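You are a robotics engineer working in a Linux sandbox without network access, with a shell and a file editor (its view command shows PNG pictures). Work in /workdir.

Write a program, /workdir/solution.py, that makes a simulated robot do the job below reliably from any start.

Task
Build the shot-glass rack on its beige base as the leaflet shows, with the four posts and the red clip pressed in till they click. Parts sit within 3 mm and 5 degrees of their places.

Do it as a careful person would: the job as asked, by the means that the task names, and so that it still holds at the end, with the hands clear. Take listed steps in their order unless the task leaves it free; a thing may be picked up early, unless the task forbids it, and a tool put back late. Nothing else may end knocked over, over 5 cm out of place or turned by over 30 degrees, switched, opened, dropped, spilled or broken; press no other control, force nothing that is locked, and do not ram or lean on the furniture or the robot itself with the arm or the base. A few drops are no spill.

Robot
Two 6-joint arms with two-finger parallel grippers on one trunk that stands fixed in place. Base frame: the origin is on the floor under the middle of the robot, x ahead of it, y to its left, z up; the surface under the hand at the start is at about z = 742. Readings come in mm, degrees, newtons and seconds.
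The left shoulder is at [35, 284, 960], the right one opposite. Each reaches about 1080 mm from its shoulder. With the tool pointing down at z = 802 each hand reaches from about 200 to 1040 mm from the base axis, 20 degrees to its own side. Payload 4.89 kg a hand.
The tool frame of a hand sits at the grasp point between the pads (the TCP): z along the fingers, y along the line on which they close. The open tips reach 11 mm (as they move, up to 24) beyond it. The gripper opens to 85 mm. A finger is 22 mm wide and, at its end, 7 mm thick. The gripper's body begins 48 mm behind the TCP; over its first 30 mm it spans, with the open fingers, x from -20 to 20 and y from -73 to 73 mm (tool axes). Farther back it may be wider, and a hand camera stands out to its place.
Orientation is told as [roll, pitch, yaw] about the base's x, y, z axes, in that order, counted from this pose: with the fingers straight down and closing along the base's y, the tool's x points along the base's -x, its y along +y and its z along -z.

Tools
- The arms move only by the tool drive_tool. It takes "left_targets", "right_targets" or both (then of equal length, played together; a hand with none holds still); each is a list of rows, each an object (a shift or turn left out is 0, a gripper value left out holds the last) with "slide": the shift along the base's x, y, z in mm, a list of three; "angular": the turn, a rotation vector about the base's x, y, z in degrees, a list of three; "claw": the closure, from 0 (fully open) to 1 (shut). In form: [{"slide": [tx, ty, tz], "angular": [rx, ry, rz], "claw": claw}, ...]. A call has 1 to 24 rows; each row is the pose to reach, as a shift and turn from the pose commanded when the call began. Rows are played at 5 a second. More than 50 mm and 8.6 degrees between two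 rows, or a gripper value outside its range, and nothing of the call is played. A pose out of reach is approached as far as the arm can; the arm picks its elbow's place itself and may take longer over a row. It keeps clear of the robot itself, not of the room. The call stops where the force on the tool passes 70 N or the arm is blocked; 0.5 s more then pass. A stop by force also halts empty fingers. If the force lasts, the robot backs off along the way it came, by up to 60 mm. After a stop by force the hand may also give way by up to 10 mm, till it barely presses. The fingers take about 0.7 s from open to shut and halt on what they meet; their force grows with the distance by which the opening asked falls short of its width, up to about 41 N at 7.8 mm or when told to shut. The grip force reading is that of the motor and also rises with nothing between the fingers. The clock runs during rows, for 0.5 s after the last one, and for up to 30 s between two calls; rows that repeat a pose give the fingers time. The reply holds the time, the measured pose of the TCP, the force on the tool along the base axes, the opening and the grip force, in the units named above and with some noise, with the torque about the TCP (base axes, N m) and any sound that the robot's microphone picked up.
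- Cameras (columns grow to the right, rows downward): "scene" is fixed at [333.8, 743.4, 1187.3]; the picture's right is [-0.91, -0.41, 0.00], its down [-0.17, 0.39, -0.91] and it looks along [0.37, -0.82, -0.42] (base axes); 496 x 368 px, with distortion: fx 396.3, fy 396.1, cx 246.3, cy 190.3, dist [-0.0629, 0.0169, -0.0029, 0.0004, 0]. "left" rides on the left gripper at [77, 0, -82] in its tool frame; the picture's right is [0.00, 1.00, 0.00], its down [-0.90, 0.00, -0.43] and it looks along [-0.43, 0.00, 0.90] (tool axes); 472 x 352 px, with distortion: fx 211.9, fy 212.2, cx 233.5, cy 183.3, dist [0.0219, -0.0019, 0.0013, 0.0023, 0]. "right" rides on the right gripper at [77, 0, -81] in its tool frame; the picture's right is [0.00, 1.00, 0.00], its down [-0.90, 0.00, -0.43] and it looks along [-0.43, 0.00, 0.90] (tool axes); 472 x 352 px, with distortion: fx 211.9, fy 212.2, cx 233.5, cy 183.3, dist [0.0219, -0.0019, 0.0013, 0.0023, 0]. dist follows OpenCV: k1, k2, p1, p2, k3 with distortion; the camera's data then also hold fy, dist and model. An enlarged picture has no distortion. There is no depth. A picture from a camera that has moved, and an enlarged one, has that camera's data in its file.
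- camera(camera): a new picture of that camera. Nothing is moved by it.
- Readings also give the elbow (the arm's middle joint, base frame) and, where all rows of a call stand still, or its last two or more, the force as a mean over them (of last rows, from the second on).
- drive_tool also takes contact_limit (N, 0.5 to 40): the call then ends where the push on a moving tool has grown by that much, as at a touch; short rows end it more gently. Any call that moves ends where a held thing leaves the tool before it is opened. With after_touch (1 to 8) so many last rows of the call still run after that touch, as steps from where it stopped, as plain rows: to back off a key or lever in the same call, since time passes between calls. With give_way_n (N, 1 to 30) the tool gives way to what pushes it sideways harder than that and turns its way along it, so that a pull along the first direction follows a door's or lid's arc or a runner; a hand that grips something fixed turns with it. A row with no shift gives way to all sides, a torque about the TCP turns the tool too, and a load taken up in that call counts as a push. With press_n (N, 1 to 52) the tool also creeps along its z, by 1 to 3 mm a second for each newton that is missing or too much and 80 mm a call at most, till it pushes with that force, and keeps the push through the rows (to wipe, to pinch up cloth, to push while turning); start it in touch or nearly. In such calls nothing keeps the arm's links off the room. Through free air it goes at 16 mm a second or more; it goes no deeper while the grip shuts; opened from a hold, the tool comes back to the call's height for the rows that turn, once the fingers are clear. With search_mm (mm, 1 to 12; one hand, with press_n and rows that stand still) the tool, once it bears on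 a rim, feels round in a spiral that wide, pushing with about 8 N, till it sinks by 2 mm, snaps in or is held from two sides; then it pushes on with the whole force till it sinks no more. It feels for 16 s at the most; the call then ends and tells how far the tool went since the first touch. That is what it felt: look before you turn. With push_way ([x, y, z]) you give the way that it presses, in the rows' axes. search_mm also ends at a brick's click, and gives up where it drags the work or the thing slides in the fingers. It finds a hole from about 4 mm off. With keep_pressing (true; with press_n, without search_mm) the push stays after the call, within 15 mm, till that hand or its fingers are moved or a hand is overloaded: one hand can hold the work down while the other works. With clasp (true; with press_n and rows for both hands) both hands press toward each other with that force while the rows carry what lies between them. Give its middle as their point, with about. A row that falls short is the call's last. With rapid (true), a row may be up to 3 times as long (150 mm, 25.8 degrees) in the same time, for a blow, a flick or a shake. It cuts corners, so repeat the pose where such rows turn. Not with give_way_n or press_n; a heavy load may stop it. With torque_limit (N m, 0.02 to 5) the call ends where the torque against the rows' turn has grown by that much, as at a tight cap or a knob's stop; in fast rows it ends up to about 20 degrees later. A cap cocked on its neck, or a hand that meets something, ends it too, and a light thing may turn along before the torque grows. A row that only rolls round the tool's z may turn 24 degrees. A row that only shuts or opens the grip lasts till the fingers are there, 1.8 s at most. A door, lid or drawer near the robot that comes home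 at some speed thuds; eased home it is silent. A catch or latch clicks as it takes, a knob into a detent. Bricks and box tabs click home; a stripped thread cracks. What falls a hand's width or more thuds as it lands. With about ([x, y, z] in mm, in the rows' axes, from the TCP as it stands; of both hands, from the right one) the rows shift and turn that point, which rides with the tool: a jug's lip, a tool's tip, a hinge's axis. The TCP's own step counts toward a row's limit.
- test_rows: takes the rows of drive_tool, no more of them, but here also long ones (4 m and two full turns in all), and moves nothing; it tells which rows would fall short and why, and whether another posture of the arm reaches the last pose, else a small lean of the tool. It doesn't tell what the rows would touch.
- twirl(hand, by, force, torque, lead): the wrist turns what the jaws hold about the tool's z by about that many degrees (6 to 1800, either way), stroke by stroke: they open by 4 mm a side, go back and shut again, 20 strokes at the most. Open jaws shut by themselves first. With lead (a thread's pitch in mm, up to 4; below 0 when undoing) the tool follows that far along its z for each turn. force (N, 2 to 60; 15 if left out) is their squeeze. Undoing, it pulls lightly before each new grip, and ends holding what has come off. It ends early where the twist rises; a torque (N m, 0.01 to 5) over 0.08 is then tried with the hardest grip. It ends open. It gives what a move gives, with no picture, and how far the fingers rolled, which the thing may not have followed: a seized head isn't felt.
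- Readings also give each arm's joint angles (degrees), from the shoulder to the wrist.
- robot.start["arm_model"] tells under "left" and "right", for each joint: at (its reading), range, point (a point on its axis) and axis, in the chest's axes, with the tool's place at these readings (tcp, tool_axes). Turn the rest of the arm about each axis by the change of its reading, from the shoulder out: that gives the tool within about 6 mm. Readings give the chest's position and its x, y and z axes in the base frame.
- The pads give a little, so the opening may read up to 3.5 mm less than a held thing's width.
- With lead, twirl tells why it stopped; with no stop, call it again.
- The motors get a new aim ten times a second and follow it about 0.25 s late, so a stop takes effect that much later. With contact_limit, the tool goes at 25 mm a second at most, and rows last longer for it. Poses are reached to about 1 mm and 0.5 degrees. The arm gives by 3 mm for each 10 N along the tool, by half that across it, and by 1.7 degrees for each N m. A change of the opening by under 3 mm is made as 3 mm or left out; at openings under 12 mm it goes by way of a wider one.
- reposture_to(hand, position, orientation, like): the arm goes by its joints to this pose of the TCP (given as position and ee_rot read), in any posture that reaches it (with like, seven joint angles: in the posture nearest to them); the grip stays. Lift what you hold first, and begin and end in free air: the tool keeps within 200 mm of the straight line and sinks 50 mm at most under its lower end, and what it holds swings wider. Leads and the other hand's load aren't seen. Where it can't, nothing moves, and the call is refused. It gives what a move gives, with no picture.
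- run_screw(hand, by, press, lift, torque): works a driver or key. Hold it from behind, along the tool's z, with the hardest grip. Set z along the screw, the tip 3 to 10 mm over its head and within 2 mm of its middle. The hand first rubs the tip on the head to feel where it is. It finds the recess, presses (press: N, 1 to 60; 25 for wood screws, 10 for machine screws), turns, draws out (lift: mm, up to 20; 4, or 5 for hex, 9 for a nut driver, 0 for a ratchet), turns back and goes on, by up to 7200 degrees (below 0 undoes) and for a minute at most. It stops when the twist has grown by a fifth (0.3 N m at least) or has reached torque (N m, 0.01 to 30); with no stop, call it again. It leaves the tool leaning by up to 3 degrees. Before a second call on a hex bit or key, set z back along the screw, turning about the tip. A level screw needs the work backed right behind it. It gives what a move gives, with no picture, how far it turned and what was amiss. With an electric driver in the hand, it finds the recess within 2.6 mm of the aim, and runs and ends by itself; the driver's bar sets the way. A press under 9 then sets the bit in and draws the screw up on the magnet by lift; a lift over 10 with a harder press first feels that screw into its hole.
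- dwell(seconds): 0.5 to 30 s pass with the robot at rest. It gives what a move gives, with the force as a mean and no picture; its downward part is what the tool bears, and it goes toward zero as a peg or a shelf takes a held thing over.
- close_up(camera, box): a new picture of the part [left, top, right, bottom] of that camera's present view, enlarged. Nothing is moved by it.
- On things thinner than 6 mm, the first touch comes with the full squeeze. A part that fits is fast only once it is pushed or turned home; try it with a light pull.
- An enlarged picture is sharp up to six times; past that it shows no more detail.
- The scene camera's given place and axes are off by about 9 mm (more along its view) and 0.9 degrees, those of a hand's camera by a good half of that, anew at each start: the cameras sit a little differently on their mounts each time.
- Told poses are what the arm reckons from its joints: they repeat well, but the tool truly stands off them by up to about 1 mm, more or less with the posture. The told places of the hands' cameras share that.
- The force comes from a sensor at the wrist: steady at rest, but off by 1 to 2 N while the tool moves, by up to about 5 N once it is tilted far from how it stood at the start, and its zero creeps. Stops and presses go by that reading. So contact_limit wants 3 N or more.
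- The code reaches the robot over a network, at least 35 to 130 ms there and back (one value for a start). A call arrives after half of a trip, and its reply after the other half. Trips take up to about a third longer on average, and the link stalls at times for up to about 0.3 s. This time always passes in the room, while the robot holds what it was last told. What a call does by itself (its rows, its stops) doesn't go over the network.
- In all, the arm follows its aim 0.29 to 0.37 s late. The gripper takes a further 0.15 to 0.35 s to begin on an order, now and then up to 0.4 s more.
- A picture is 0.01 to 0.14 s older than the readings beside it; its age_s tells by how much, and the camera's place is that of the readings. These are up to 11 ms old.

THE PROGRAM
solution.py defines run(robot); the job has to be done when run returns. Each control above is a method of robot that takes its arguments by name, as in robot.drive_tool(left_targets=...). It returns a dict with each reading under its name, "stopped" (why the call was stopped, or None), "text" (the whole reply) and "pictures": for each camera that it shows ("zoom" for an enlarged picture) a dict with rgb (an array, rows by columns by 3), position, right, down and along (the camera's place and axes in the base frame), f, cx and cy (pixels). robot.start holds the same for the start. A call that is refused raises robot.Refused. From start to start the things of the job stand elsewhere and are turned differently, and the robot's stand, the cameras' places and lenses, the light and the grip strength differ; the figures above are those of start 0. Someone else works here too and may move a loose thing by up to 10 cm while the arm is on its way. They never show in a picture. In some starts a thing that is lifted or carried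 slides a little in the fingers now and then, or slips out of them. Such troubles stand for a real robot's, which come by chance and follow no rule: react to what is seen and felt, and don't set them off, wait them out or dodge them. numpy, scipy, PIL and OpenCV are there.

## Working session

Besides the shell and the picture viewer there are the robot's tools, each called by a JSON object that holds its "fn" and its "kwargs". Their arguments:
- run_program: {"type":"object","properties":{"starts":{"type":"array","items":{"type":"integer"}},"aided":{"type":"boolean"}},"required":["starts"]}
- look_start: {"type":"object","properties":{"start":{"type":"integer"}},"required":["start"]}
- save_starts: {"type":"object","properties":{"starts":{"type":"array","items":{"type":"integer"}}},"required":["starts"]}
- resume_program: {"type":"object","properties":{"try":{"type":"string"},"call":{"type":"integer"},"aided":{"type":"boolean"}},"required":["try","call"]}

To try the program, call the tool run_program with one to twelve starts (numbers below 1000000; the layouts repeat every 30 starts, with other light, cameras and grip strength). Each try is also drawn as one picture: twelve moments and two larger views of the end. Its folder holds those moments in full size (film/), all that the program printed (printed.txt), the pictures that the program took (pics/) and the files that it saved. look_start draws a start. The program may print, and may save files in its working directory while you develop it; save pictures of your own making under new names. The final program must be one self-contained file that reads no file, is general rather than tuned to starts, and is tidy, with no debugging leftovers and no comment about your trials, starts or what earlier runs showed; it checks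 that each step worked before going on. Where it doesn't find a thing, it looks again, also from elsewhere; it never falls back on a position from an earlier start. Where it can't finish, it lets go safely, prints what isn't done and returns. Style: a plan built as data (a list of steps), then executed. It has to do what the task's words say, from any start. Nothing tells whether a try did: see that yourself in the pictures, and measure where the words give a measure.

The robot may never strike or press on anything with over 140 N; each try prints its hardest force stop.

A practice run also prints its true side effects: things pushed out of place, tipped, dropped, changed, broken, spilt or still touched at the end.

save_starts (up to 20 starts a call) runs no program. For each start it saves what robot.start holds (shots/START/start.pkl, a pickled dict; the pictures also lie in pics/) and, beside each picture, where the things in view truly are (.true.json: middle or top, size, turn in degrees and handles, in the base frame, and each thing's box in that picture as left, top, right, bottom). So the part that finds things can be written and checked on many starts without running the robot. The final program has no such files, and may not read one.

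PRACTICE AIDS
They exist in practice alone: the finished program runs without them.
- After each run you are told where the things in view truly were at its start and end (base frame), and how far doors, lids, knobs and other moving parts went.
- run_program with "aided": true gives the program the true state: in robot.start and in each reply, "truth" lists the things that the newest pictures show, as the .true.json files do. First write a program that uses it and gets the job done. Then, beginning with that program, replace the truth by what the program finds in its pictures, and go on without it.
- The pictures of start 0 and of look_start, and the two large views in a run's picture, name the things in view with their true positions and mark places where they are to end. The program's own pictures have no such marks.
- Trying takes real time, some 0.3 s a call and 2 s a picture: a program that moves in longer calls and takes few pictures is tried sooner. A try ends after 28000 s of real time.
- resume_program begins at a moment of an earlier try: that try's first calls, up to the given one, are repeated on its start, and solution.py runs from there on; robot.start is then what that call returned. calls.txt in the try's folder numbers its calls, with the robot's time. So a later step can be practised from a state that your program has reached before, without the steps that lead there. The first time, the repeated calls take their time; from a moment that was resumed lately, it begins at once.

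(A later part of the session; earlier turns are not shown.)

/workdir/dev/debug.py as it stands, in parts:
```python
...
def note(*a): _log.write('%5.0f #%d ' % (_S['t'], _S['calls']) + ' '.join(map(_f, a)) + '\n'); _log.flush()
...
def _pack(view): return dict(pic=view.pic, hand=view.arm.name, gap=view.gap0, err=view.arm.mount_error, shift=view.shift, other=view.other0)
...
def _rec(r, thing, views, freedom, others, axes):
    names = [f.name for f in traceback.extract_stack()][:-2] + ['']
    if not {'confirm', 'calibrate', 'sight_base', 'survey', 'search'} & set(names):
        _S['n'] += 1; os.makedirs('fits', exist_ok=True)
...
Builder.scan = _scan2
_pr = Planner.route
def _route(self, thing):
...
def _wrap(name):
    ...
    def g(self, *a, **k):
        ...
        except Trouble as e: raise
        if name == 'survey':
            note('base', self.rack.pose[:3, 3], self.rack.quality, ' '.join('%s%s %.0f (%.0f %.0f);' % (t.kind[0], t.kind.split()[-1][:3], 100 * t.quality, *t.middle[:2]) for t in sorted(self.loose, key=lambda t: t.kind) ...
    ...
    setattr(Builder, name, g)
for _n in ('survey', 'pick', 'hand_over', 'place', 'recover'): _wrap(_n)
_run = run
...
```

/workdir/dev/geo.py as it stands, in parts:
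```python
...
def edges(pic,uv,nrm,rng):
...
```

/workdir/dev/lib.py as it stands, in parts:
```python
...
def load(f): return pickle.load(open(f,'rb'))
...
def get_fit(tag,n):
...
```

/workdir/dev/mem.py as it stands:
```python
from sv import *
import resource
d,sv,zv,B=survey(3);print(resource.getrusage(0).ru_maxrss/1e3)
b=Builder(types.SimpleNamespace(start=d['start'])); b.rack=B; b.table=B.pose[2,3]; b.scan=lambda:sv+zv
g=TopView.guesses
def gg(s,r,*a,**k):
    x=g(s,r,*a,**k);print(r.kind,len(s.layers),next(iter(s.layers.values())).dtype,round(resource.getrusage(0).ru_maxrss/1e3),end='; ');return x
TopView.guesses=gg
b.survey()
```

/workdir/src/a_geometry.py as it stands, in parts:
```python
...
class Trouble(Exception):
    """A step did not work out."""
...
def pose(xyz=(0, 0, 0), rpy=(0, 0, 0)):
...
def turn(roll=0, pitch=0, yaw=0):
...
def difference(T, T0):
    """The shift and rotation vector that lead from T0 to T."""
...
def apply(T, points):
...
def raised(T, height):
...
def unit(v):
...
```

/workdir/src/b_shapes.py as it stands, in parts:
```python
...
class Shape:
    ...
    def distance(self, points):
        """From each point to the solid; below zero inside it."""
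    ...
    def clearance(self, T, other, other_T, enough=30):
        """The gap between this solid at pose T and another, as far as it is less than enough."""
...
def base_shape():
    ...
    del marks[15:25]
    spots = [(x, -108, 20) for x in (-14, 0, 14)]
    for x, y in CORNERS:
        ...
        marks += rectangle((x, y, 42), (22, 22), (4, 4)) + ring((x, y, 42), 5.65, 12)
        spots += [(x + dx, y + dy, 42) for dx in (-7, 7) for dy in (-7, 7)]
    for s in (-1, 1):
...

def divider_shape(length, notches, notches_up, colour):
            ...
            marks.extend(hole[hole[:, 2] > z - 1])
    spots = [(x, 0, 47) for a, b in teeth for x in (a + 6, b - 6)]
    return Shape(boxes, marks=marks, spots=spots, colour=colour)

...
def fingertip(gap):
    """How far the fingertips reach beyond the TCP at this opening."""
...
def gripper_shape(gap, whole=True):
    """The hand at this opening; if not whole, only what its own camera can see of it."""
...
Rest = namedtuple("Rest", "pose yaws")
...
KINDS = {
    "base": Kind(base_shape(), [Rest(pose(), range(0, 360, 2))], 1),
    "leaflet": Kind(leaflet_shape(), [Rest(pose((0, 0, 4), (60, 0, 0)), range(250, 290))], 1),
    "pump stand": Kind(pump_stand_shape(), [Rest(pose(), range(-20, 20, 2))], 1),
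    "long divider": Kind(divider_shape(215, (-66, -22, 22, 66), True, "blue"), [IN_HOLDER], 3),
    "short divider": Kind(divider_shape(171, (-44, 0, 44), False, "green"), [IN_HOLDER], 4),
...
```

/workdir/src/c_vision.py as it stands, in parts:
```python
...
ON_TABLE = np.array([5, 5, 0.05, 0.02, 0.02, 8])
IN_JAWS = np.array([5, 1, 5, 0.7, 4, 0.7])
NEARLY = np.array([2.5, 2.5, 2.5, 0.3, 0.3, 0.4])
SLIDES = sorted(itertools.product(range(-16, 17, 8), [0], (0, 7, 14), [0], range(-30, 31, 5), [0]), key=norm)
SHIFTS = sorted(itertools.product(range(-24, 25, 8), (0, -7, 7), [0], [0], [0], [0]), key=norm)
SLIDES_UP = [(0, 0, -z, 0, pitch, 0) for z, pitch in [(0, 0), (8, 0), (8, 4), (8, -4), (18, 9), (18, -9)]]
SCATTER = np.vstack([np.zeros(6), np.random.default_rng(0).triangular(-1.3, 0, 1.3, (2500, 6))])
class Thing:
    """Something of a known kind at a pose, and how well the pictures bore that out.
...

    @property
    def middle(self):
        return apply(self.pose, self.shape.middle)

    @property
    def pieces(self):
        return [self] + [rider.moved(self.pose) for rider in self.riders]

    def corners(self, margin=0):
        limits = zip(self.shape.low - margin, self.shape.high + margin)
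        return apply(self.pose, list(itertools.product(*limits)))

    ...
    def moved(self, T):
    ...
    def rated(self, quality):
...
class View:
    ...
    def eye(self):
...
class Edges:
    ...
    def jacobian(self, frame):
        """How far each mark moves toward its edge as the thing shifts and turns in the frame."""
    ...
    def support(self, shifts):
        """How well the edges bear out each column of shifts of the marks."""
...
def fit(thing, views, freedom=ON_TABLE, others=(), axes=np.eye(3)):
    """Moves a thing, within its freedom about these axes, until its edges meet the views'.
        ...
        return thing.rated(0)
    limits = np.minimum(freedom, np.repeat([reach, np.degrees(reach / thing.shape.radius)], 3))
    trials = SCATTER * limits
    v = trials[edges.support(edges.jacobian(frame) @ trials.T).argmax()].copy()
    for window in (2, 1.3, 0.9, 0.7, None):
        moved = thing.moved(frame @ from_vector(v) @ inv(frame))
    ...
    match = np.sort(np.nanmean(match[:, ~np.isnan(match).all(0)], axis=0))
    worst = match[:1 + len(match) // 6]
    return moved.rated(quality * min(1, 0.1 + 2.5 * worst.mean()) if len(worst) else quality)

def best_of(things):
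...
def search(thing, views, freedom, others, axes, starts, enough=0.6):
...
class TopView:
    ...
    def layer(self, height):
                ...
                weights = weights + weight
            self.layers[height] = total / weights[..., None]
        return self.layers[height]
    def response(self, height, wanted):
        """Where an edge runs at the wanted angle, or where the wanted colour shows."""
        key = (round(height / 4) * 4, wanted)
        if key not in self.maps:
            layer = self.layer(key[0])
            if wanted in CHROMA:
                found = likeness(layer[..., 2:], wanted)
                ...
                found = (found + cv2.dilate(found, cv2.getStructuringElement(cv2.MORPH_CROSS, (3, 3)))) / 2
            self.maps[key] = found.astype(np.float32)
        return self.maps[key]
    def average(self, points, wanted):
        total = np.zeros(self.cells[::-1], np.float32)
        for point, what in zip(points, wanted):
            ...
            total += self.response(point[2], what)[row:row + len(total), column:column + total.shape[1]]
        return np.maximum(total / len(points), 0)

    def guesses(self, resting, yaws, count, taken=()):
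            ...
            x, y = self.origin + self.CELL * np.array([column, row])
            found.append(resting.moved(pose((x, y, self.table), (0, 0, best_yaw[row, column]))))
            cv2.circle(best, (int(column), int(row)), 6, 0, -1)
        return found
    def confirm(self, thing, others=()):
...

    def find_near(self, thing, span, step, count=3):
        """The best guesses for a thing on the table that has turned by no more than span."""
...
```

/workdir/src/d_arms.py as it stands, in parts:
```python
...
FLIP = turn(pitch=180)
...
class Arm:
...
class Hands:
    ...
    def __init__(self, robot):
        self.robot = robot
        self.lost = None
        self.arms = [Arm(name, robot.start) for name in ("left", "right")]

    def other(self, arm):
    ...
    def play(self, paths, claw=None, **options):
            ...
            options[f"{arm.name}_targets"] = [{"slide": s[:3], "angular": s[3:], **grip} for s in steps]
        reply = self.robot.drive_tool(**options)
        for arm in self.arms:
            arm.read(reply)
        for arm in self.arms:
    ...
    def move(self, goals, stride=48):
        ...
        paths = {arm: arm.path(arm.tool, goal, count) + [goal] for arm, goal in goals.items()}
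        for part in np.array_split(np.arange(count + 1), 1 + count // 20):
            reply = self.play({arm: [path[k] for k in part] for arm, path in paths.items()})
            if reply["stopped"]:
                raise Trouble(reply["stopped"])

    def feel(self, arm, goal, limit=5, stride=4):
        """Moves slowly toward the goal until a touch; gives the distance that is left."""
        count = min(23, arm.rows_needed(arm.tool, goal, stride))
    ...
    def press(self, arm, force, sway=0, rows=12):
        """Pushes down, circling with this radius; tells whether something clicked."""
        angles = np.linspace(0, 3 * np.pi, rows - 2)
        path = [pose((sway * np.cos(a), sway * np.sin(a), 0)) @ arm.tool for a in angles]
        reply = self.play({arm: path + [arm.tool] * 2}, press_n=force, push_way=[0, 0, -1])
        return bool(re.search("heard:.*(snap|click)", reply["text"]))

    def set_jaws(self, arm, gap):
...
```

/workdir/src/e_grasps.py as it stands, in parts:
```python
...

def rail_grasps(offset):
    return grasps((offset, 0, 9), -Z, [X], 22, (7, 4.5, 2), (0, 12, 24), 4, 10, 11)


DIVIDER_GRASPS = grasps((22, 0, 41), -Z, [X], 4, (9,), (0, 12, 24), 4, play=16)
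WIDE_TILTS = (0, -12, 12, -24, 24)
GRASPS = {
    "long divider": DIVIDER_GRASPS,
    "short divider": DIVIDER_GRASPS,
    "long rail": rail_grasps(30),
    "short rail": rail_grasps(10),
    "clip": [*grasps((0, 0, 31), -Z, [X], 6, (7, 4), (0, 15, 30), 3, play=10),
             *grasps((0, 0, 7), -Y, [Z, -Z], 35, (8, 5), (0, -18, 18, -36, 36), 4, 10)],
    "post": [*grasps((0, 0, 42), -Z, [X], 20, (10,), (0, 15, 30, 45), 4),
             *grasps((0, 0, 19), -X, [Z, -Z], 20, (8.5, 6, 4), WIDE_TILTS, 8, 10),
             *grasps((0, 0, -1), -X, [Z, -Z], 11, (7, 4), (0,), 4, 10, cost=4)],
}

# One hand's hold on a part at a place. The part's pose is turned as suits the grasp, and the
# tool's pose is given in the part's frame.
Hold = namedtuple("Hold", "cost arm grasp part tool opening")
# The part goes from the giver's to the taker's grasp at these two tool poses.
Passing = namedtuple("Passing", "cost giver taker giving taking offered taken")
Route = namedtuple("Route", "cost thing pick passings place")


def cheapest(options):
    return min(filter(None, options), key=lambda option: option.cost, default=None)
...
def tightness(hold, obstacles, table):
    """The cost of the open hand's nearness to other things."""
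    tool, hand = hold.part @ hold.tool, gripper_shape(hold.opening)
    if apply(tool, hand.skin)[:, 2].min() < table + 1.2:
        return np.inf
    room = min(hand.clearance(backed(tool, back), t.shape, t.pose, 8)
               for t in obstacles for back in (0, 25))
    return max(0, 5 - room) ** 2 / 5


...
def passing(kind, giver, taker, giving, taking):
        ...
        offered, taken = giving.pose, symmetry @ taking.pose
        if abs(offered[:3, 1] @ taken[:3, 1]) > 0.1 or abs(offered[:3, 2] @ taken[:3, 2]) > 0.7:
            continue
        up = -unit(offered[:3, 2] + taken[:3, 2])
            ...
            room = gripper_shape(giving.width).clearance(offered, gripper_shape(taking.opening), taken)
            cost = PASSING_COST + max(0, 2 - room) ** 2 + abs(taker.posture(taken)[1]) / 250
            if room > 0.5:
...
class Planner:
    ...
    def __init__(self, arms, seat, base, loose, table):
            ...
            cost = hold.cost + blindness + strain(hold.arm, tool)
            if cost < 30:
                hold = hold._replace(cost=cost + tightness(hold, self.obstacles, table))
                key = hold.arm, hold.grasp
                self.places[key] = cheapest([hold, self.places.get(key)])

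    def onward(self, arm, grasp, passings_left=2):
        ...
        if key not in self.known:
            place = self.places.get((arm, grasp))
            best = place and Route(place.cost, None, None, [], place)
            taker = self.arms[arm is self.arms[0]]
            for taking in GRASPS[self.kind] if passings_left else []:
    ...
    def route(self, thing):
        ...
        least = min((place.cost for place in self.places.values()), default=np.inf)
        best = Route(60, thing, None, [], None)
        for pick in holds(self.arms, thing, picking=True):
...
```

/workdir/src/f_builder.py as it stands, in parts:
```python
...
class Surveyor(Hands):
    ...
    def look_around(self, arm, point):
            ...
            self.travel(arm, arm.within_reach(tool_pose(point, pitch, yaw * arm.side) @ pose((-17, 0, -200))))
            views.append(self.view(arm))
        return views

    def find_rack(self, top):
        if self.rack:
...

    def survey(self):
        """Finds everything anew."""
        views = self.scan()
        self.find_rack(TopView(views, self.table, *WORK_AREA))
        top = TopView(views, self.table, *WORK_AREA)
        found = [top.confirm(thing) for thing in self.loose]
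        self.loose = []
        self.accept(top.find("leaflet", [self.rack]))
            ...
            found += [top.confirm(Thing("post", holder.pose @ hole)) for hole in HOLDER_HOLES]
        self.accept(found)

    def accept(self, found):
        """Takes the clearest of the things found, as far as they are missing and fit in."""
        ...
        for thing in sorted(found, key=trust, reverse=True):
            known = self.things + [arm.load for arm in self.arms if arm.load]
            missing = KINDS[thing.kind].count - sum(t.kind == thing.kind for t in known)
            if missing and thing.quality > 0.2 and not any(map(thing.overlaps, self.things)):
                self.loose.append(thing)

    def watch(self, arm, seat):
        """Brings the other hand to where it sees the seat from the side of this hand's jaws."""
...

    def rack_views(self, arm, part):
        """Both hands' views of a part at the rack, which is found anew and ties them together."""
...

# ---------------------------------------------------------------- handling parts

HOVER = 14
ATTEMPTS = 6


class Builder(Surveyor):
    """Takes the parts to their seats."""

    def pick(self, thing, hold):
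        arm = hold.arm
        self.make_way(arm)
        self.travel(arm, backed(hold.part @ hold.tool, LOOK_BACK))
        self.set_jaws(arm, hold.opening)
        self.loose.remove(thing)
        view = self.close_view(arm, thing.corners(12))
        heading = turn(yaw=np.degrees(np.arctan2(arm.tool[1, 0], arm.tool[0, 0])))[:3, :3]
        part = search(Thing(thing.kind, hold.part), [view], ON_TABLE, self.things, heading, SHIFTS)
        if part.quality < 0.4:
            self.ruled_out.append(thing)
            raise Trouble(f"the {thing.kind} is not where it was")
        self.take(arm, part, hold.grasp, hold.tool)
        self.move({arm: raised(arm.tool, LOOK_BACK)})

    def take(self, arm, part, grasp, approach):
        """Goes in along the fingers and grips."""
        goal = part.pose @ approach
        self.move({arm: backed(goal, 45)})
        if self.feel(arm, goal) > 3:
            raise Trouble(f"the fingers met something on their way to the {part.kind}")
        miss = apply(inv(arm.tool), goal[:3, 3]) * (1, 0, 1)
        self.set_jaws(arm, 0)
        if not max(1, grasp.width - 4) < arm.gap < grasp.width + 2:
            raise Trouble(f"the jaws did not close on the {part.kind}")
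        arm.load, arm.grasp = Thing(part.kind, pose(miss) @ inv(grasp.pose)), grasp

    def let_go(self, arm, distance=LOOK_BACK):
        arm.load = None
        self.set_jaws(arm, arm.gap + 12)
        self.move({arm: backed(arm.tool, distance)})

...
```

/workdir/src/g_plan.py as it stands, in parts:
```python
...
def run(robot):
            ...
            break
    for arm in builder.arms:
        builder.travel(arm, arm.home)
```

View /tmp/a.png

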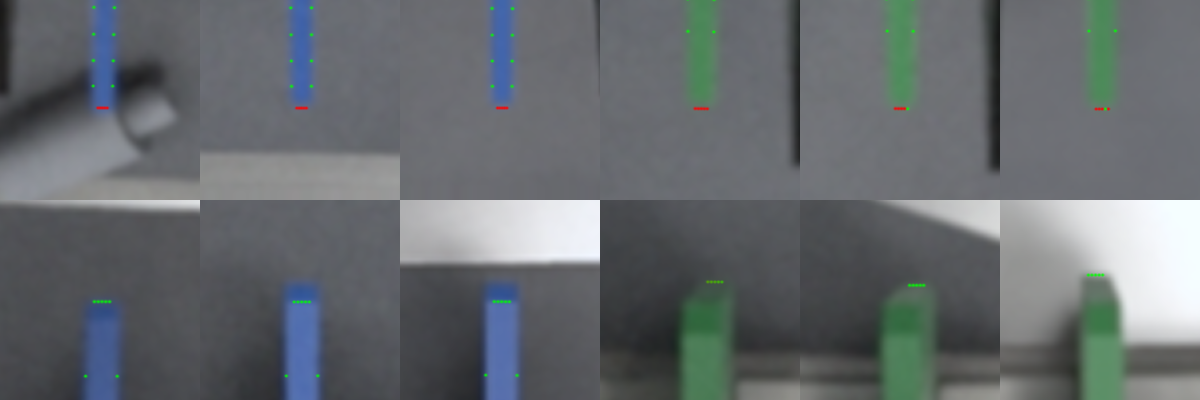

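```bash
cd /workdir && python3 - <<'E'
p='src/b_shapes.py';s=open(p).read()
s=s.replace('''    spots = [(x, 0, 47) for a, b in teeth for x in (a + 6, b - 6)]
''','''    spots = [(x, 0, 48) for a, b in teeth for x in (a + 7, b - 7)] + [(4.5 - end, 0, 48), (end - 4.5, 0, 48)]
''')
open(p,'w').write(s)
p='src/c_vision.py';s=open(p).read()
s=s.replace("    worst = match[:1 + len(match) // 6]\n","    worst = match[:1 + (len(match) > 5)]\n")
open(p,'w').write(s)
E
cat > dev/t15.py <<'E'
exec(open('/workdir/dev/lib.py').read())
res=[]
for r in sorted(glob.glob('/workdir/runs/01[12]_start*')):
    tag=r.split('/')[-1]
    for f in sorted(glob.glob(r+'/fits/*.pkl')):
        n=int(f[-7:-4]);d=load(f)
        if d['who']!='pick' or 'divider' not in d['kind'] or tag=='011_start8' and n>18: continue
        d=get_fit(tag,n);T=d['T'];ax=T.pose[:3,:3]
        fs=[fit(T.moved(pose(ax[:,0]*x)),d['V'],ON_TABLE,d['O']) for x in range(-24,25,8)]
        b=best_of(fs);o=[t.quality for t in fs if norm(t.middle-b.middle)>7]
        res.append((round(b.quality,2),round(max(o),2),round((b.middle-T.middle)@ax[:,0]),tag[9:]+'/%d'%n))
print(*[' '.join(map(str,x))+';' for x in sorted(res)[:14]]);print(*[' '.join(map(str,x))+';' for x in sorted(res,key=lambda x:-x[1])[:8]]);print(*[' '.join(map(str,x))+';' for x in res if abs(x[2])>5])
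E
python3 dev/t15.py & python3 dev/t13.py 01[12] measure_load,seated_part divider 10; wait; python3 dev/t4.py 0 1 2 3 4 5 6 7 8 9 | cut -c1-150
```

```text
0.25 0.09 16 2/50; 0.3 0.25 -8 12/32; 0.42 0.02 19 3/25; 0.42 0.04 1 2/8; 0.42 0.04 2 2/1; 0.42 0.07 -3 5/15; 0.42 0.17 -3 14/15; 0.5 0.08 0 12/25; 0.57 0.42 24 2/15; 0.58 0.0 -3 17/16; 0.58 0.0 0 6/39; 0.59 0.0 1 14/22; 0.59 0 1 14/39; 0.59 0.03 -2 7/1;
0.71 0.57 0 4/50; 0.71 0.43 -5 4/22; 0.62 0.43 -5 4/36; 0.71 0.43 -5 4/43; 0.57 0.42 24 2/15; 0.83 0.35 0 19/8; 0.71 0.29 -3 4/8; 0.75 0.29 0 12/8;
0.57 0.42 24 2/15; 0.25 0.09 16 2/50; 0.83 0.0 -18 3/23; 0.42 0.02 19 3/25; 0.71 0.01 31 3/27; 0.82 0.17 -7 6/23; 0.3 0.25 -8 12/32;
('measure_load', 'long divider') 45 median 0.71 12/11 0.01(1.0) 8/4 0.03(2.3) 17/22 0.31(6.9) 5/11 0.58(0.9) 3/11 0.63(2.3) 8/7 0.64(0.5) 3/18 0.65(1.7) 6/4 0.65(1.1) 4/11 0.66(2.8) 4/18 0.66(0.6)
('seated_part', 'long divider') 41 median 0.79 12/17 0.57(0.9)~0.42 5/14 0.69(0.6)~0.40 12/7 0.71(0.6)~0.41 17/8 0.72(0.6)~0.40 2/14 0.73(0.4)~0.35 12/24 0.73(0.6)~0.42 19/21 0.73(0.5)~0.49 4/14 0.75(0.6)~0.42 4/21 0.75(0.6)~0.38 16/25 0.75(0.5)~0.42
('measure_load', 'short divider') 90 median 0.68 12/45 0.02(9.5) 2/53 0.03(8.1) 17/51 0.04(8.3) 16/36 0.19(3.7) 5/49 0.40(0.6) 5/67 0.40(0.9) 5/46 0.43(2.8) 5/52 0.43(0.4) 5/39 0.48(1.2) 5/82 0.48(1.0)
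('seated_part', 'short divider') 45 median 0.71 19/35 0.49(0.6)~0.31 2/42 0.57(0.4)~0.21 4/56 0.58(0.5)~0.03 4/42 0.58(0.4)~0.39 4/49 0.59(0.2)~0.23 4/28 0.62(0.4)~0.23 12/41 0.62(0.7)~0.33 7/35 0.64(0.6)~0.21 7/42 0.65(0.5)~0.24 17/64 0.65(0.5)~0.24
0 26s base 0.70 leaflet 39; pump st 74; long di 54 53 41; short d 57 52 46 38; divider 41; long ra 74 73; short r 73 64; clip 78; post ho 62; post 83 
   miss short divider [675.0, -355.0, 771.0] 3.6
1 27s base 0.78 leaflet 41; pump st 63; long di 59 48 38; short d 57 56 55 54; divider 35; long ra 65 64; short r 73 53; clip 57; post ho 74; post 85 
2 26s base 0.82 leaflet 42; pump st 53; long di 64 61 53; short d 68 60 59 43; divider 39; long ra 64 59; short r 66 66; clip 72; post ho 82; post 72 
3 26s base 0.79 leaflet 46; pump st 62; long di 77 68 57; short d 68 68 64 60; divider 37; long ra 67 60; short r 68 64; clip 60; post ho 74; post 85 
4 25s base 0.74 leaflet 41; pump st 58; long di 56 54 51; short d 63 59 58 54; divider ; long ra 62 60; short r 68 63; clip 75; post ho 75; post 77 76
5 24s base 0.73 leaflet 40; pump st 78; long di 58 49 45; short d 57 57 56 53; divider 28; long ra 61 60; short r 63 55; clip 66; post ho 74; post 81 
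6 26s base 0.78 leaflet 44; pump st 61; long di 59 56 54; short d 76 76 76 74; divider 27; long ra 71 62; short r 74 72; clip 63; post ho 69; post 82 
7 24s base 0.81 leaflet 47; pump st 62; long di 68 62 61; short d 77 66 66 62; divider ; long ra 77 77; short r 92 74; clip 71; post ho 75; post 84 77
   miss short divider [580.0, -386.0, 771.0] 4.6
8 23s base 0.80 leaflet 42; pump st 56; long di 69 58 54; short d 77 55 53 44; divider 29; long ra 72 69; short r 72 66; clip 67; post ho 72; post 83 
9 23s base 0.81 leaflet 42; pump st 63; long di 77 66 65; short d 71 61 60 55; divider 26; long ra 67 64; short r 73 73; clip 66; post ho 74; post 81 
```

```bash
cd /workdir && python3 - <<'E'
p='src/b_shapes.py';s=open(p).read()
s=s.replace("spots = [(x, -108, 20) for x in (-14, 0, 14)]","spots = [(x, -108, 18.5) for x in (-14, 0, 14)]")
s=s.replace("spots += [(x + dx, y + dy, 42) for","spots += [(x + dx, y + dy, 40.5) for")
s+='''

def fallen_rests(kind, tilted):
    """How a fallen part may lie on the table or on other things: level, or with one end up."""
    shape = KINDS[kind].shape
    rolls, pitches = {"divider": (range(0, 136, 15), (-16, -8, 8, 16)),
                      "rail": ((0, 45, 90, 135, 180), (-20, -10, -5, 5, 10, 20)),
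                      "clip": ((0, 90, 108), (-45, 45, 90)),
                      "post": ((0,), (-90, -65, -40, -20, 20, 40, 65, 90))}[kind.split()[-1]]
    lying = turn(pitch=90 * (shape.axis == 2)) @ pose(-shape.middle)
    for roll, pitch in itertools.product(rolls, pitches if tilted else [0]):
        T = turn(roll, pitch) @ lying
        for floor in (0, 18, 42, 56):
            yield Rest(raised(T, floor - apply(T, shape.skin)[:, 2].min()),
                       np.arange(0, 360, 360 / shape.radius))
'''
open(p,'w').write(s)

p='src/c_vision.py';s=open(p).read()
s=s.replace("NEARLY = np.array","TUMBLED = np.array([6, 6, 6, 10, 10, 10])\nNEARLY = np.array")
s=s.replace('''    limits = np.minimum(freedom, np.repeat([reach, np.degrees(reach / thing.shape.radius)], 3))
    trials = SCATTER * limits
    v = trials[edges.support(edges.jacobian(frame) @ trials.T).argmax()].copy()
''','''    jacobian = edges.jacobian(frame)
    trials = SCATTER * np.minimum(freedom, reach / np.maximum(np.abs(jacobian).max(0), 1e-3))
    v = trials[edges.support(jacobian @ trials.T).argmax()].copy()
''')
s=s.replace("self.layers[height] = total / weights[..., None]","self.layers[height] = (total / weights[..., None]).astype(np.float16)")
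s=s.replace("            layer = self.layer(key[0])\n","            layer = self.layer(key[0]).astype(np.float32)\n")
s=s.replace("self.maps[key] = found.astype(np.float32)","self.maps[key] = np.round(100 * found).astype(np.int8)")
s=s.replace('"""Where an edge runs at the wanted angle, or where the wanted colour shows."""','"""In percent, where an edge runs at the wanted angle or where the wanted colour shows."""')
s=s.replace("total = np.zeros(self.cells[::-1], np.float32)","total = np.zeros(self.cells[::-1], np.int16)")
s=s.replace("return np.maximum(total / len(points), 0)","return np.maximum(total, 0).astype(np.float32) / (100 * len(points))")
s=s.replace('''            found.append(resting.moved(pose((x, y, self.table), (0, 0, best_yaw[row, column]))))
''','''            guess = resting.moved(pose((x, y, self.table), (0, 0, best_yaw[row, column])))
            found.append(guess.rated(best.max()))
''')
s=s.replace('''    def find_near(self''','''    def find_fallen(self, kind, others):
        """The best fit for a part that may lie any way up among the other things, or None."""
        def is_new(thing):
            return not any(map(thing.overlaps, others))

        found = []
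        for tilted in (False, True):
            guesses = [guess for rest in fallen_rests(kind, tilted)
                       for guess in self.guesses(Thing(kind, rest.pose), rest.yaws, 3)]
            for guess in sorted(filter(is_new, guesses), key=lambda guess: -guess.quality)[:20]:
                found.append(search(guess, self.views, TUMBLED, others, guess.pose[:3, :3], [np.zeros(6)]))
            best = best_of(filter(is_new, found))
            if best and best.quality > 0.6:
                break
        return best

    def find_near(self''')
open(p,'w').write(s)

p='src/d_arms.py';s=open(p).read()
s=s.replace("        self.lost = None\n","        self.lost = None\n        self.clicked = False\n")
s=s.replace('''        reply = self.robot.drive_tool(**options)
''','''        reply = self.robot.drive_tool(**options)
        self.clicked |= bool(re.search("heard:.*(snap|click)", reply["text"]))
''')
s=s.replace('''        for part in np.array_split(''','''        left, right = self.arms
        both = [[arm.tool, *paths.get(arm, [arm.tool] * count)] for arm in self.arms]
        gaps = [left.distance(a, right, b) for a, b in zip(*both)]
        if min(gaps) < min(10, gaps[0] - 2):
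            raise Trouble("the arms would meet")
        for part in np.array_split(''')
s=s.replace('''                raise Trouble(reply["stopped"])
''','''                raise Trouble(reply["stopped"])
        if any(np.abs(difference(goal, arm.tool)).max() > 5 for arm, goal in goals.items()):
            raise Trouble("a hand fell short of its goal")
''')
s=s.replace('''"""Pushes down, circling with this radius; tells whether something clicked."""''','''"""Pushes down, circling with this radius."""''')
s=s.replace('''        reply = self.play({arm: path + [arm.tool] * 2}, press_n=force, push_way=[0, 0, -1])
        return bool(re.search("heard:.*(snap|click)", reply["text"]))
''','''        self.play({arm: path + [arm.tool] * 2}, press_n=force, push_way=[0, 0, -1])
''')
open(p,'w').write(s)

p='src/e_grasps.py';s=open(p).read()
a=s.index("def rail_grasps");b=s.index("# One hand's hold")
s=s[:a]+'''def rail_grasps(offset):
    return [*grasps((offset, 0, 9), -Z, [X], 22, (7, 4.5, 2), (0, 12, 24), 4, 10, 11),
            *grasps((-45, 0, 8), -Y, [X, -X], 16, (7, 2), (0,), 4, 10),
            *grasps((0, 0, 7), Z, [X], 22, (7, 2), (0,), 4, 10, cost=2)]


DIVIDER_GRASPS = [*grasps((22, 0, 41), -Z, [X], 4, (9, 2, -1), (0, 12, 24), 4, play=16),
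                  *grasps((-32, 0, 25), -Y, [X, -X], 50, (3.5, 1), (0,), 4, 10, cost=2)]
WIDE_TILTS = (0, -12, 12, -24, 24)
# For each part, the grasp that seats it comes first; the others take it as it may lie.
GRASPS = {
    "long divider": DIVIDER_GRASPS,
    "short divider": DIVIDER_GRASPS,
    "long rail": rail_grasps(30),
    "short rail": rail_grasps(10),
    "clip": [*grasps((0, 0, 31), -Z, [X], 6, (7, 4), (0, 15, 30), 3, play=10),
             *grasps((0, 0, 7), -Y, [Z, -Z], 35, (8, 5), (0, -18, 18, -36, 36), 4, 10),
             *grasps((0, 0, 4), -X, [-Z], 20, (0,), (0,), 4, 10, cost=2)],
    "post": [*grasps((0, 0, 42), -Z, [X], 20, (10,), (0, 15, 30, 45), 4),
             *grasps((0, 0, 19), -X, [Z, -Z], 20, (8.5, 6, 4), WIDE_TILTS, 8, 10),
             *grasps((0, 0, -1), -X, [Z, -Z], 11, (7, 4), (0,), 4, 10, cost=4),
             *grasps((0, 0, 66), -X, [Z, -Z], 8, (7, 4), (0,), 4, 10, cost=4),
             *grasps((0, 0, 63), -Z, [X], 8, (6,), (0,), cost=8),
             *grasps((0, 0, 5), Z, [X], 11, (5,), (0,), cost=8)],
}

'''+s[b:]
s=s.replace('''    """The cost of the open hand's nearness to other things."""
    tool, hand = hold.part @ hold.tool, gripper_shape(hold.opening)
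    if apply(tool, hand.skin)[:, 2].min() < table + 1.2:
        return np.inf
    room = min(hand.clearance(backed(tool, back), t.shape, t.pose, 8)
               for t in obstacles for back in (0, 25))
    return max(0, 5 - room) ** 2 / 5
''','''    """The cost of the hand's nearness to other things, as it comes in and as it grips."""
    tool, hand = hold.part @ hold.tool, gripper_shape(hold.opening)
    if apply(tool, hand.skin)[:, 2].min() < table + 1.2:
        return np.inf
    stages = [(hand, backed(tool, 25)), (hand, tool), (gripper_shape(hold.grasp.width), tool)]
    room = min(shape.clearance(T, t.shape, t.pose, 8) for shape, T in stages for t in obstacles)
    return max(0, 5 - room) ** 2 / 5


def lookout(watcher, arm, tool, seat, obstacles):
    """Where the other hand best sees across this hand's jaws, as they seat a part; or None."""
    options = []
    for angle, tilt in itertools.product(range(-45, 136, 15), (35, 50)):
        T = tool_pose(seat.middle + (0, 0, 20), -tilt, -angle * watcher.side) @ pose((50, 0, -233))
        cost = abs(T[:3, 1] @ tool[:3, 1]) + ((angle - 45) / 110) ** 2 + (tilt - 35) / 50
        options += [Lookout(cost, T)] * watcher.reaches(T)
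    for option in sorted(options, key=lambda option: option.cost):
        gaps = itertools.chain(
            (watcher.distance(option.tool, arm, raised(tool, height)) for height in (0, 70)),
            (watcher.distance(T, arm, raised(tool, 50)) for T in watcher.path(watcher.home, option.tool, 8)),
            (gripper_shape(85).clearance(option.tool, t.shape, t.pose) for t in obstacles))
        if all(gap > 28 for gap in gaps):
            return option
    return None
''')
s=s.replace('Route = namedtuple("Route", "cost thing pick passings place")','Lookout = namedtuple("Lookout", "cost tool")\nRoute = namedtuple("Route", "cost thing pick passings place lookout")')
s=s.replace('''        if abs(offered[:3, 1] @ taken[:3, 1]) > 0.1 or abs(offered[:3, 2] @ taken[:3, 2]) > 0.7:
''','''        alike = abs(offered[:3, 1] @ taken[:3, 1])
        if 0.1 < alike < 0.99 or abs(offered[:3, 2] @ taken[:3, 2]) > 0.7:
''')
s=s.replace("cost = PASSING_COST + max(0, 2 - room) ** 2 + abs(","cost = PASSING_COST + 3 * alike + max(0, 2 - room) ** 2 + abs(")
s=s.replace('''            if cost < 30:
                hold = hold._replace(cost=cost + tightness(hold, self.obstacles, table))
                key = hold.arm, hold.grasp
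                self.places[key] = cheapest([hold, self.places.get(key)])
''','''            best = self.places.get((hold.arm, hold.grasp))
            if cost < (best.cost if best else 30):
                cost += tightness(hold, self.obstacles, table)
                view = lookout(arms[hold.arm is arms[0]], hold.arm, tool, seat, loose)
                if view:
                    route = Route(cost + 2 * view.cost, None, None, [], hold, view.tool)
                    self.places[hold.arm, hold.grasp] = cheapest([route, best])
''')
s=s.replace('''            place = self.places.get((arm, grasp))
            best = place and Route(place.cost, None, None, [], place)
''','''            best = self.places.get((arm, grasp))
''')
s=s.replace("best = Route(60, thing, None, [], None)","best = Route(60, thing, None, [], None, None)")
open(p,'w').write(s)

p='src/f_builder.py';s=open(p).read()
s=s.replace('''            views.append(self.view(arm))
        return views
''','''            views.append(self.view(arm))
        self.travel(arm, arm.home)
        return views
''')
s=s.replace('''    def survey(self):
        """Finds everything anew."""
''','''    def survey(self, step):
        """Finds everything anew; a part that was lost is also looked for from close by."""
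''')
s=s.replace('''        found = [top.confirm(thing) for thing in self.loose]
''','''        found = [top.confirm(thing) for thing in [*self.loose, *filter(None, [self.lost])]]
''')
s=s.replace('''        self.accept(found)

''','''        self.accept(found + [top.confirm(Thing(step.kind, self.rack.pose @ step.seat))])
        if self.lost:
            self.find_lost()

    def find_lost(self):
        """Looks closely at where the lost part was, for a part that lies in an unusual way."""
        kind, point = self.lost.kind, np.r_[self.lost.middle[:2], self.table + 30]
        arm = min(self.arms, key=lambda arm: norm(arm.shoulder - point))
        top = TopView(self.look_around(arm, point), self.table, point[:2] - 90, point[:2] + 90)
        for thing in [t for t in self.loose if t.kind == kind and norm(t.middle - point) < 130]:
            if fit(thing, top.views, others=[t for t in self.things if t is not thing]).quality < 0.45:
                self.loose.remove(thing)
        fallen = self.missing(kind) and top.find_fallen(kind, self.things)
        if fallen and fallen.quality > 0.35:
            self.lost = fallen
            self.loose.append(fallen)

    def missing(self, kind):
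        known = self.things + [arm.load for arm in self.arms if arm.load]
        return KINDS[kind].count - sum(thing.kind == kind for thing in known)

''')
s=s.replace('''            known = self.things + [arm.load for arm in self.arms if arm.load]
            missing = KINDS[thing.kind].count - sum(t.kind == thing.kind for t in known)
            if missing and thing.quality''','''            if self.missing(thing.kind) and thing.quality''')
a=s.index("    def watch(self");b=s.index("    def rack_views")
s=s[:a]+s[b:]
a=s.index("# ---------------------------------------------------------------- handling parts")
s=s[:a]+'''# ---------------------------------------------------------------- handling parts

HOVER = 14
SEATED = 2.5
ATTEMPTS = 8


class Builder(Surveyor):
    """Takes the parts to their seats."""

    def pick(self, thing, hold):
        arm = hold.arm
        self.make_way(arm)
        self.travel(arm, backed(hold.part @ hold.tool, LOOK_BACK))
        self.set_jaws(arm, hold.opening)
        self.loose.remove(thing)
        self.lost = thing
        view = self.close_view(arm, thing.corners(30 if thing.shape.radius > 50 else 15))
        heading = turn(yaw=np.degrees(np.arctan2(arm.tool[1, 0], arm.tool[0, 0])))[:3, :3]
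        part = search(Thing(thing.kind, hold.part), [view], ON_TABLE, self.things, heading, SHIFTS, 0.4)
        if part.quality < 0.3:
            self.ruled_out.append(thing)
            raise Trouble(f"the {thing.kind} is not where it was")
        self.take(arm, part, hold.grasp, hold.tool)
        self.lost = None
        self.move({arm: raised(arm.tool, LOOK_BACK)})

    def take(self, arm, part, grasp, approach):
        """Goes in along the fingers and grips."""
        goal = part.pose @ approach
        self.move({arm: backed(goal, 45)})
        if self.feel(arm, goal) > 3:
            raise Trouble(f"the fingers met something on their way to the {part.kind}")
        miss = apply(inv(arm.tool), goal[:3, 3]) * (1, 0, 1)
        self.set_jaws(arm, 0)
        if not max(1, grasp.width - 4) < arm.gap < grasp.width + 2:
            raise Trouble(f"the jaws did not close on the {part.kind}")
        arm.load, arm.grasp = Thing(part.kind, pose(miss) @ inv(grasp.pose)), grasp

    def let_go(self, arm, distance):
        arm.load = None
        self.set_jaws(arm, arm.gap + 12)
        self.move({arm: backed(arm.tool, distance)})

    def prop_up(self, thing):
        """Pushes a leaning divider's foot toward what it leans on, so that its top stands proud."""
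        foot, top = sorted(apply(thing.pose, [(0, 0, 0), (0, 0, 50)]), key=lambda end: end[2])
        way, run = unit((top - foot) * (1, 1, 0)), norm((top - foot)[:2])
        tips = np.r_[(foot - 15.5 * way)[:2], max(foot[2] - 4, self.table + 1.5)]
        heading = np.degrees(np.arctan2(way[1], way[0]))
        tools = [backed(tool_pose(tips, 0, heading + half), fingertip(0)) for half in (0, 180)]
        arm, tool = min(itertools.product(self.arms, tools), key=lambda option: strain(*option))
        self.make_way(arm)
        self.set_jaws(arm, 0)
        self.travel(arm, raised(tool, 55))
        if self.feel(arm, tool) < 3:
            self.feel(arm, pose((run - 9) * way) @ arm.tool, stride=2)
            self.move({arm: pose(-3 * way) @ arm.tool})
        self.move({arm: raised(arm.tool, LOOK_BACK)})
        self.loose.remove(thing)
        self.lost = thing
        self.find_lost()

    def put_down(self, arm):
        """Sets the load down on the nearest free patch of the table."""
        lowest = min(apply(T, shape.skin)[:, 2].min() for shape, T in arm.solids(arm.home))
        places = itertools.product(range(400, 801, 40), arm.side * np.arange(-100, 501, 40))
        tools = [raised(tool_pose((x, y, arm.home[2, 3])), self.table - lowest) for x, y in places]
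        self.make_way(arm)
        tool = min(tools, key=lambda T: strain(arm, T) - self.room(arm, T))
        self.travel(arm, raised(tool, 30))
        self.feel(arm, raised(tool, -10), 4)
        self.lost = arm.held
        self.let_go(arm, LOOK_BACK)

    def hand_over(self, step):
        giver, taker = step.giver, step.taker
        self.make_way(giver)
        self.travel(giver, step.offered)
        self.set_jaws(taker, step.taking.opening)
        self.move({taker: backed(step.taken, 110)})
        self.measure_load(giver, [self.close_view(arm, giver.held.corners(25)) for arm in self.arms])
        part = giver.held.pose @ step.giving.pose @ inv(step.offered) @ step.taken @ inv(step.taking.pose)
        self.take(taker, Thing(giver.load.kind, part), step.taking, step.taking.pose)
        self.let_go(giver, 80)

    def line_up(self, arm, seat, height):
        """Brings the load over its seat, by sight; gives the tool's pose for the seated part."""
        for _ in range(4):
            self.measure_load(arm, self.rack_views(arm, arm.held))
            goal = self.rack.pose @ seat @ inv(arm.load.pose)
            miss = np.abs(difference(raised(goal, height), arm.tool))
            if miss[:3].max() < 4 and miss[3:].max() < 2:
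                break
            self.move({arm: raised(goal, height)})
        return goal

    def insert(self, arm, seat, step):
        """Lowers the load into its seat, easing it past what it catches on."""
        for tries_left in (2, 1, 0):
            goal = self.line_up(arm, seat, step.depth + HOVER)
            self.move({arm: raised(goal, step.depth + 4)})
            self.feel(arm, raised(goal, -2), 6)
            note('left', difference(goal, arm.tool))
            if arm.tool[2, 3] - goal[2, 3] > SEATED:
                self.press(arm, 5, sway=1.5, rows=18)
                note('swayed', difference(goal, arm.tool))
            if arm.tool[2, 3] - goal[2, 3] < (SEATED if tries_left else step.depth / 2):
                return
            self.move({arm: raised(goal, step.depth + HOVER)})
        raise Trouble(f"the {step.kind} does not go into its seat")

    def press_home(self, arm, part):
        """Presses on top of the part with the shut fingertips, until it clicks."""
        tool = arm.tool.copy()
        tool[:3, 3] = apply(part.pose, (0, 0, part.shape.high[2])) - fingertip(0) * tool[:3, 2]
        self.set_jaws(arm, 0)
        self.move({arm: raised(tool, 10)})
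        self.feel(arm, raised(tool, -4))
        for force in (30, 52, 52):
            if not self.clicked:
                self.press(arm, force)
        note('clicked', self.clicked, difference(tool, arm.tool))
        self.move({arm: raised(tool, 50)})

    def seated_part(self, arm, seat, kind):
        """The part as it is seen at its seat, and how far its ends are from their places."""
        views = self.rack_views(arm, Thing(kind, self.rack.pose @ seat))
        wanted = Thing(kind, self.rack.pose @ seat)
        axes = (wanted.pose @ FLIP)[:3, :3]
        seen = search(wanted, views, IN_JAWS, self.rack.pieces, axes, SLIDES_UP, 0.5)
        if seen.quality < 0.35:
            raise Trouble(f"the {kind} is not to be seen in its seat")
        note('seated', seen.quality, norm(seen.ends - wanted.ends, axis=1).max(), difference(inv(wanted.pose) @ seen.pose, np.eye(4)))
        return seen, norm(seen.ends - wanted.ends, axis=1).max()

    def place(self, route, step):
        """Puts the load into its seat; tells whether it is home."""
        arm, seat = route.place.arm, inv(self.rack.pose) @ route.place.part
        self.make_way(arm)
        self.travel(arm, raised(route.place.part @ inv(arm.load.pose), step.depth + HOVER))
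        self.move({self.other(arm): route.lookout})
        self.insert(arm, seat, step)
        self.lost = arm.held
        self.let_go(arm, 50)
        part, miss = self.seated_part(arm, seat, step.kind)
        if step.clicks and miss < 6:
            self.press_home(arm, part)
        if self.clicked if step.clicks else miss < SEATED:
            return True
        self.lost = part
        self.loose.append(part)
        return False

    def choose_route(self, step):
        """The best way to get a part to its seat; one that has gone astray is taken first."""
        seat = Thing(step.kind, self.rack.pose @ step.seat)
        planner = Planner(self.arms, seat, self.rack, self.loose, self.table)
        for arm in self.arms:
            if arm.load:
                return planner.onward(arm, arm.grasp)
        parts = [thing for thing in self.loose if thing.kind == step.kind]
        astray = [thing for thing in parts if thing is self.lost or thing.clearance(seat) < 2]
        return cheapest(map(planner.route, astray or parts))

    def fit_part(self, step):
        route = self.choose_route(step)
        if self.lost in self.loose and self.lost.leans and not (route and route.cost < 15):
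            self.prop_up(self.lost)
            return False
        if not route:
            raise Trouble(f"no {step.kind} is found that the hands can take to its seat")
        if route.pick:
            self.pick(route.thing, route.pick)
        for passing_step in route.passings:
            self.hand_over(passing_step)
        return self.place(route, step)

    def withdraw(self):
        """Takes the hands home; an empty one first lets go of whatever it may touch."""
        for arm in self.arms:
            if not arm.load and self.room(arm, arm.tool) < 25:
                self.let_go(arm, 50)
        for arm in sorted(self.arms, key=lambda arm: -arm.tool[2, 3]):
            self.travel(arm, arm.home)
            if not arm.load:
                self.set_jaws(arm, 85)

    def free_hands(self):
        self.withdraw()
        for arm in self.arms:
            if arm.load:
                self.put_down(arm)
                self.travel(arm, arm.home)

    def carry_out(self, step):
        """Tries a step until it is done, looking at everything anew after each trouble."""
        upset, self.clicked, done = not self.rack, False, False
        for attempt in range(ATTEMPTS):
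            try:
                if upset:
                    self.free_hands() if attempt % 3 == 0 else self.withdraw()
                    self.survey(step)
                upset = False
                done = self.fit_part(step)
            except (Trouble, self.robot.Refused) as trouble:
                note("TROUBLE", trouble)
                upset = True
            if done or step.clicks and self.clicked:
                self.rack.riders += (Thing(step.kind, step.seat),)
                self.lost = None
                return True
        return False


'''
open(p,'w').write(s)
p='src/c_vision.py';s=open(p).read()
s=s.replace('''    @property
    def pieces(self):''','''    @property
    def ends(self):
        half = (self.shape.high - self.shape.middle) * np.eye(3)[self.shape.axis]
        return apply(self.pose, [self.shape.middle - half, self.shape.middle + half])

    @property
    def leans(self):
        return self.kind.endswith("divider") and 0.3 < abs(self.pose[2, 2]) < 0.94

    @property
    def pieces(self):''')
open(p,'w').write(s)
p='src/g_plan.py';s=open(p).read()
s=s.replace('''    for arm in builder.arms:
        builder.travel(arm, arm.home)
''','''    builder.free_hands()
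''')
open(p,'w').write(s)
p='dev/debug.py';s=open(p).read()
s=s.replace("'survey', 'pick', 'hand_over', 'place', 'recover')","'survey', 'pick', 'hand_over', 'place', 'prop_up', 'put_down', 'find_lost')")
s=s.replace("{'confirm', 'calibrate', 'sight_base', 'survey', 'search'} & set(names)","{'confirm', 'calibrate', 'sight_base', 'survey', 'search', 'find_fallen'} & set(names)")
s=s.replace("        if name == 'survey':","""        if name == 'find_lost':
            note('lost', self.lost.kind, self.lost in self.loose, self.lost.middle, self.lost.quality, self.lost.pose[2, :3], [(t['centre'], t.get('tilt'), t['yaw']) for t in _S['truth'].values() if norm(np.array(t['centre']) - self.lost.middle) < 45])
            _S['fl'] = _S.get('fl', -1) + 1
            pickle.dump(dict(views=[_pack(v) for v in _S['around']], truth=list(_S['truth'].values()), start=_S['start'], table=self.table, point=_S['point'], lost=(self.lost.kind, self.lost.pose), known=[(t.kind, t.pose) for t in self.things if t is not self.lost]), open('lost%d.pkl' % _S['fl'], 'wb'))
        if name == 'survey':""")
s=s.replace("_pr = Planner.route","""_la = Builder.look_around
def _la2(self, arm, point):
    if self.rack: _S['truth'] = {}
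    _S['point'] = point; _S['around'] = _la(self, arm, point); return _S['around']
Builder.look_around = _la2
_pr = Planner.route""")
open(p,'w').write(s)
E
sed -i 's/b.survey()/b.survey(PLAN[0])/' dev/t4.py dev/mem.py; cat dev/t9.py; python3 dev/mem.py; echo; python3 dev/t4.py 0 1 2 3 | cut -c1-160
```

```text
from sv import *
from multiprocessing import Pool
def desc(r):
    if not r: return '--'
    sl=lambda h:np.degrees(np.arccos(np.clip(-(h.part@h.tool)[2,2],-1,1)))
    e=r.pick.grasp.entries[int(np.argmin([np.abs(a-r.pick.tool).sum()+abs(r.pick.grasp.width+e.play-r.pick.opening) for a,e in zip(r.pick.grasp.approaches,r.pick.grasp.entries)]))]
    return '%.1f:%s%.0f%s%s%.0f'%(r.cost,r.pick.arm.name[0].upper(),sl(r.pick),'>'*len(r.passings),r.place.arm.name[0].upper(),sl(r.place))+('(w%d p%d s%d l%d)'%(r.pick.grasp.width,*e[1:]) if e.cost or r.pick.grasp.cost else '')
def one(s):
    st=load(f'shots/{s}/start.pkl');arms=[Arm(n,st) for n in('left','right')]
    K=[Thing(k,T) for k,T in load(f'dev/known{s}.pkl')];B=K.pop(0);t0=time.time();line=[];B.riders=[]
    for step in PLAN:
        P=Planner(arms,Thing(step.kind,B.pose@step.seat),B,K,B.pose[2,3])
        r=cheapest(P.route(t) for t in K if t.kind==step.kind)
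        if not r or r.cost>3.5: line.append(step.kind[:7]+' '+desc(r))
        if r: K.remove(r.thing)
        B.riders.append(Thing(step.kind,step.seat))
    return f'{s} {time.time()-t0:.0f}s '+' '.join(line)
with Pool(2) as p: print('\n'.join(p.map(one,list(map(int,sys.argv[1:])))))
233.956
base 5 float16 335; leaflet 15 float16 364; pump stand 16 float16 373; long divider 17 float16 375; short divider 17 float16 375; divider holder 18 float16 380; long rail 19 float16 380; short rail 19 float16 380; clip 21 float16 398; clip 21 float16 398; clip 21 float16 398; post holder 21 float16 398; post 21 float16 398; 
0 27s base 0.71 leaflet 40; pump st 74; long di 52 47 41; short d 57 52 50 40; divider 42; long ra 74 73; short r 73 64; clip 78; post ho 60; post 83 76 72 64
   miss short divider [675.0, -355.0, 771.0] 3.6
1 27s base 0.78 leaflet 41; pump st 62; long di 59 48 39; short d 57 57 54 54; divider 38; long ra 65 64; short r 72 53; clip 61; post ho 70; post 81 80 79 69
2 28s base 0.82 leaflet 42; pump st 53; long di 64 58 52; short d 68 61 59 43; divider 39; long ra 64 59; short r 67 62; clip 72; post ho 82; post 70 66 64 54
3 28s base 0.79 leaflet 44; pump st 62; long di 77 68 56; short d 69 68 64 60; divider 39; long ra 67 61; short r 66 64; clip 60; post ho 74; post 85 82 72 66
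```

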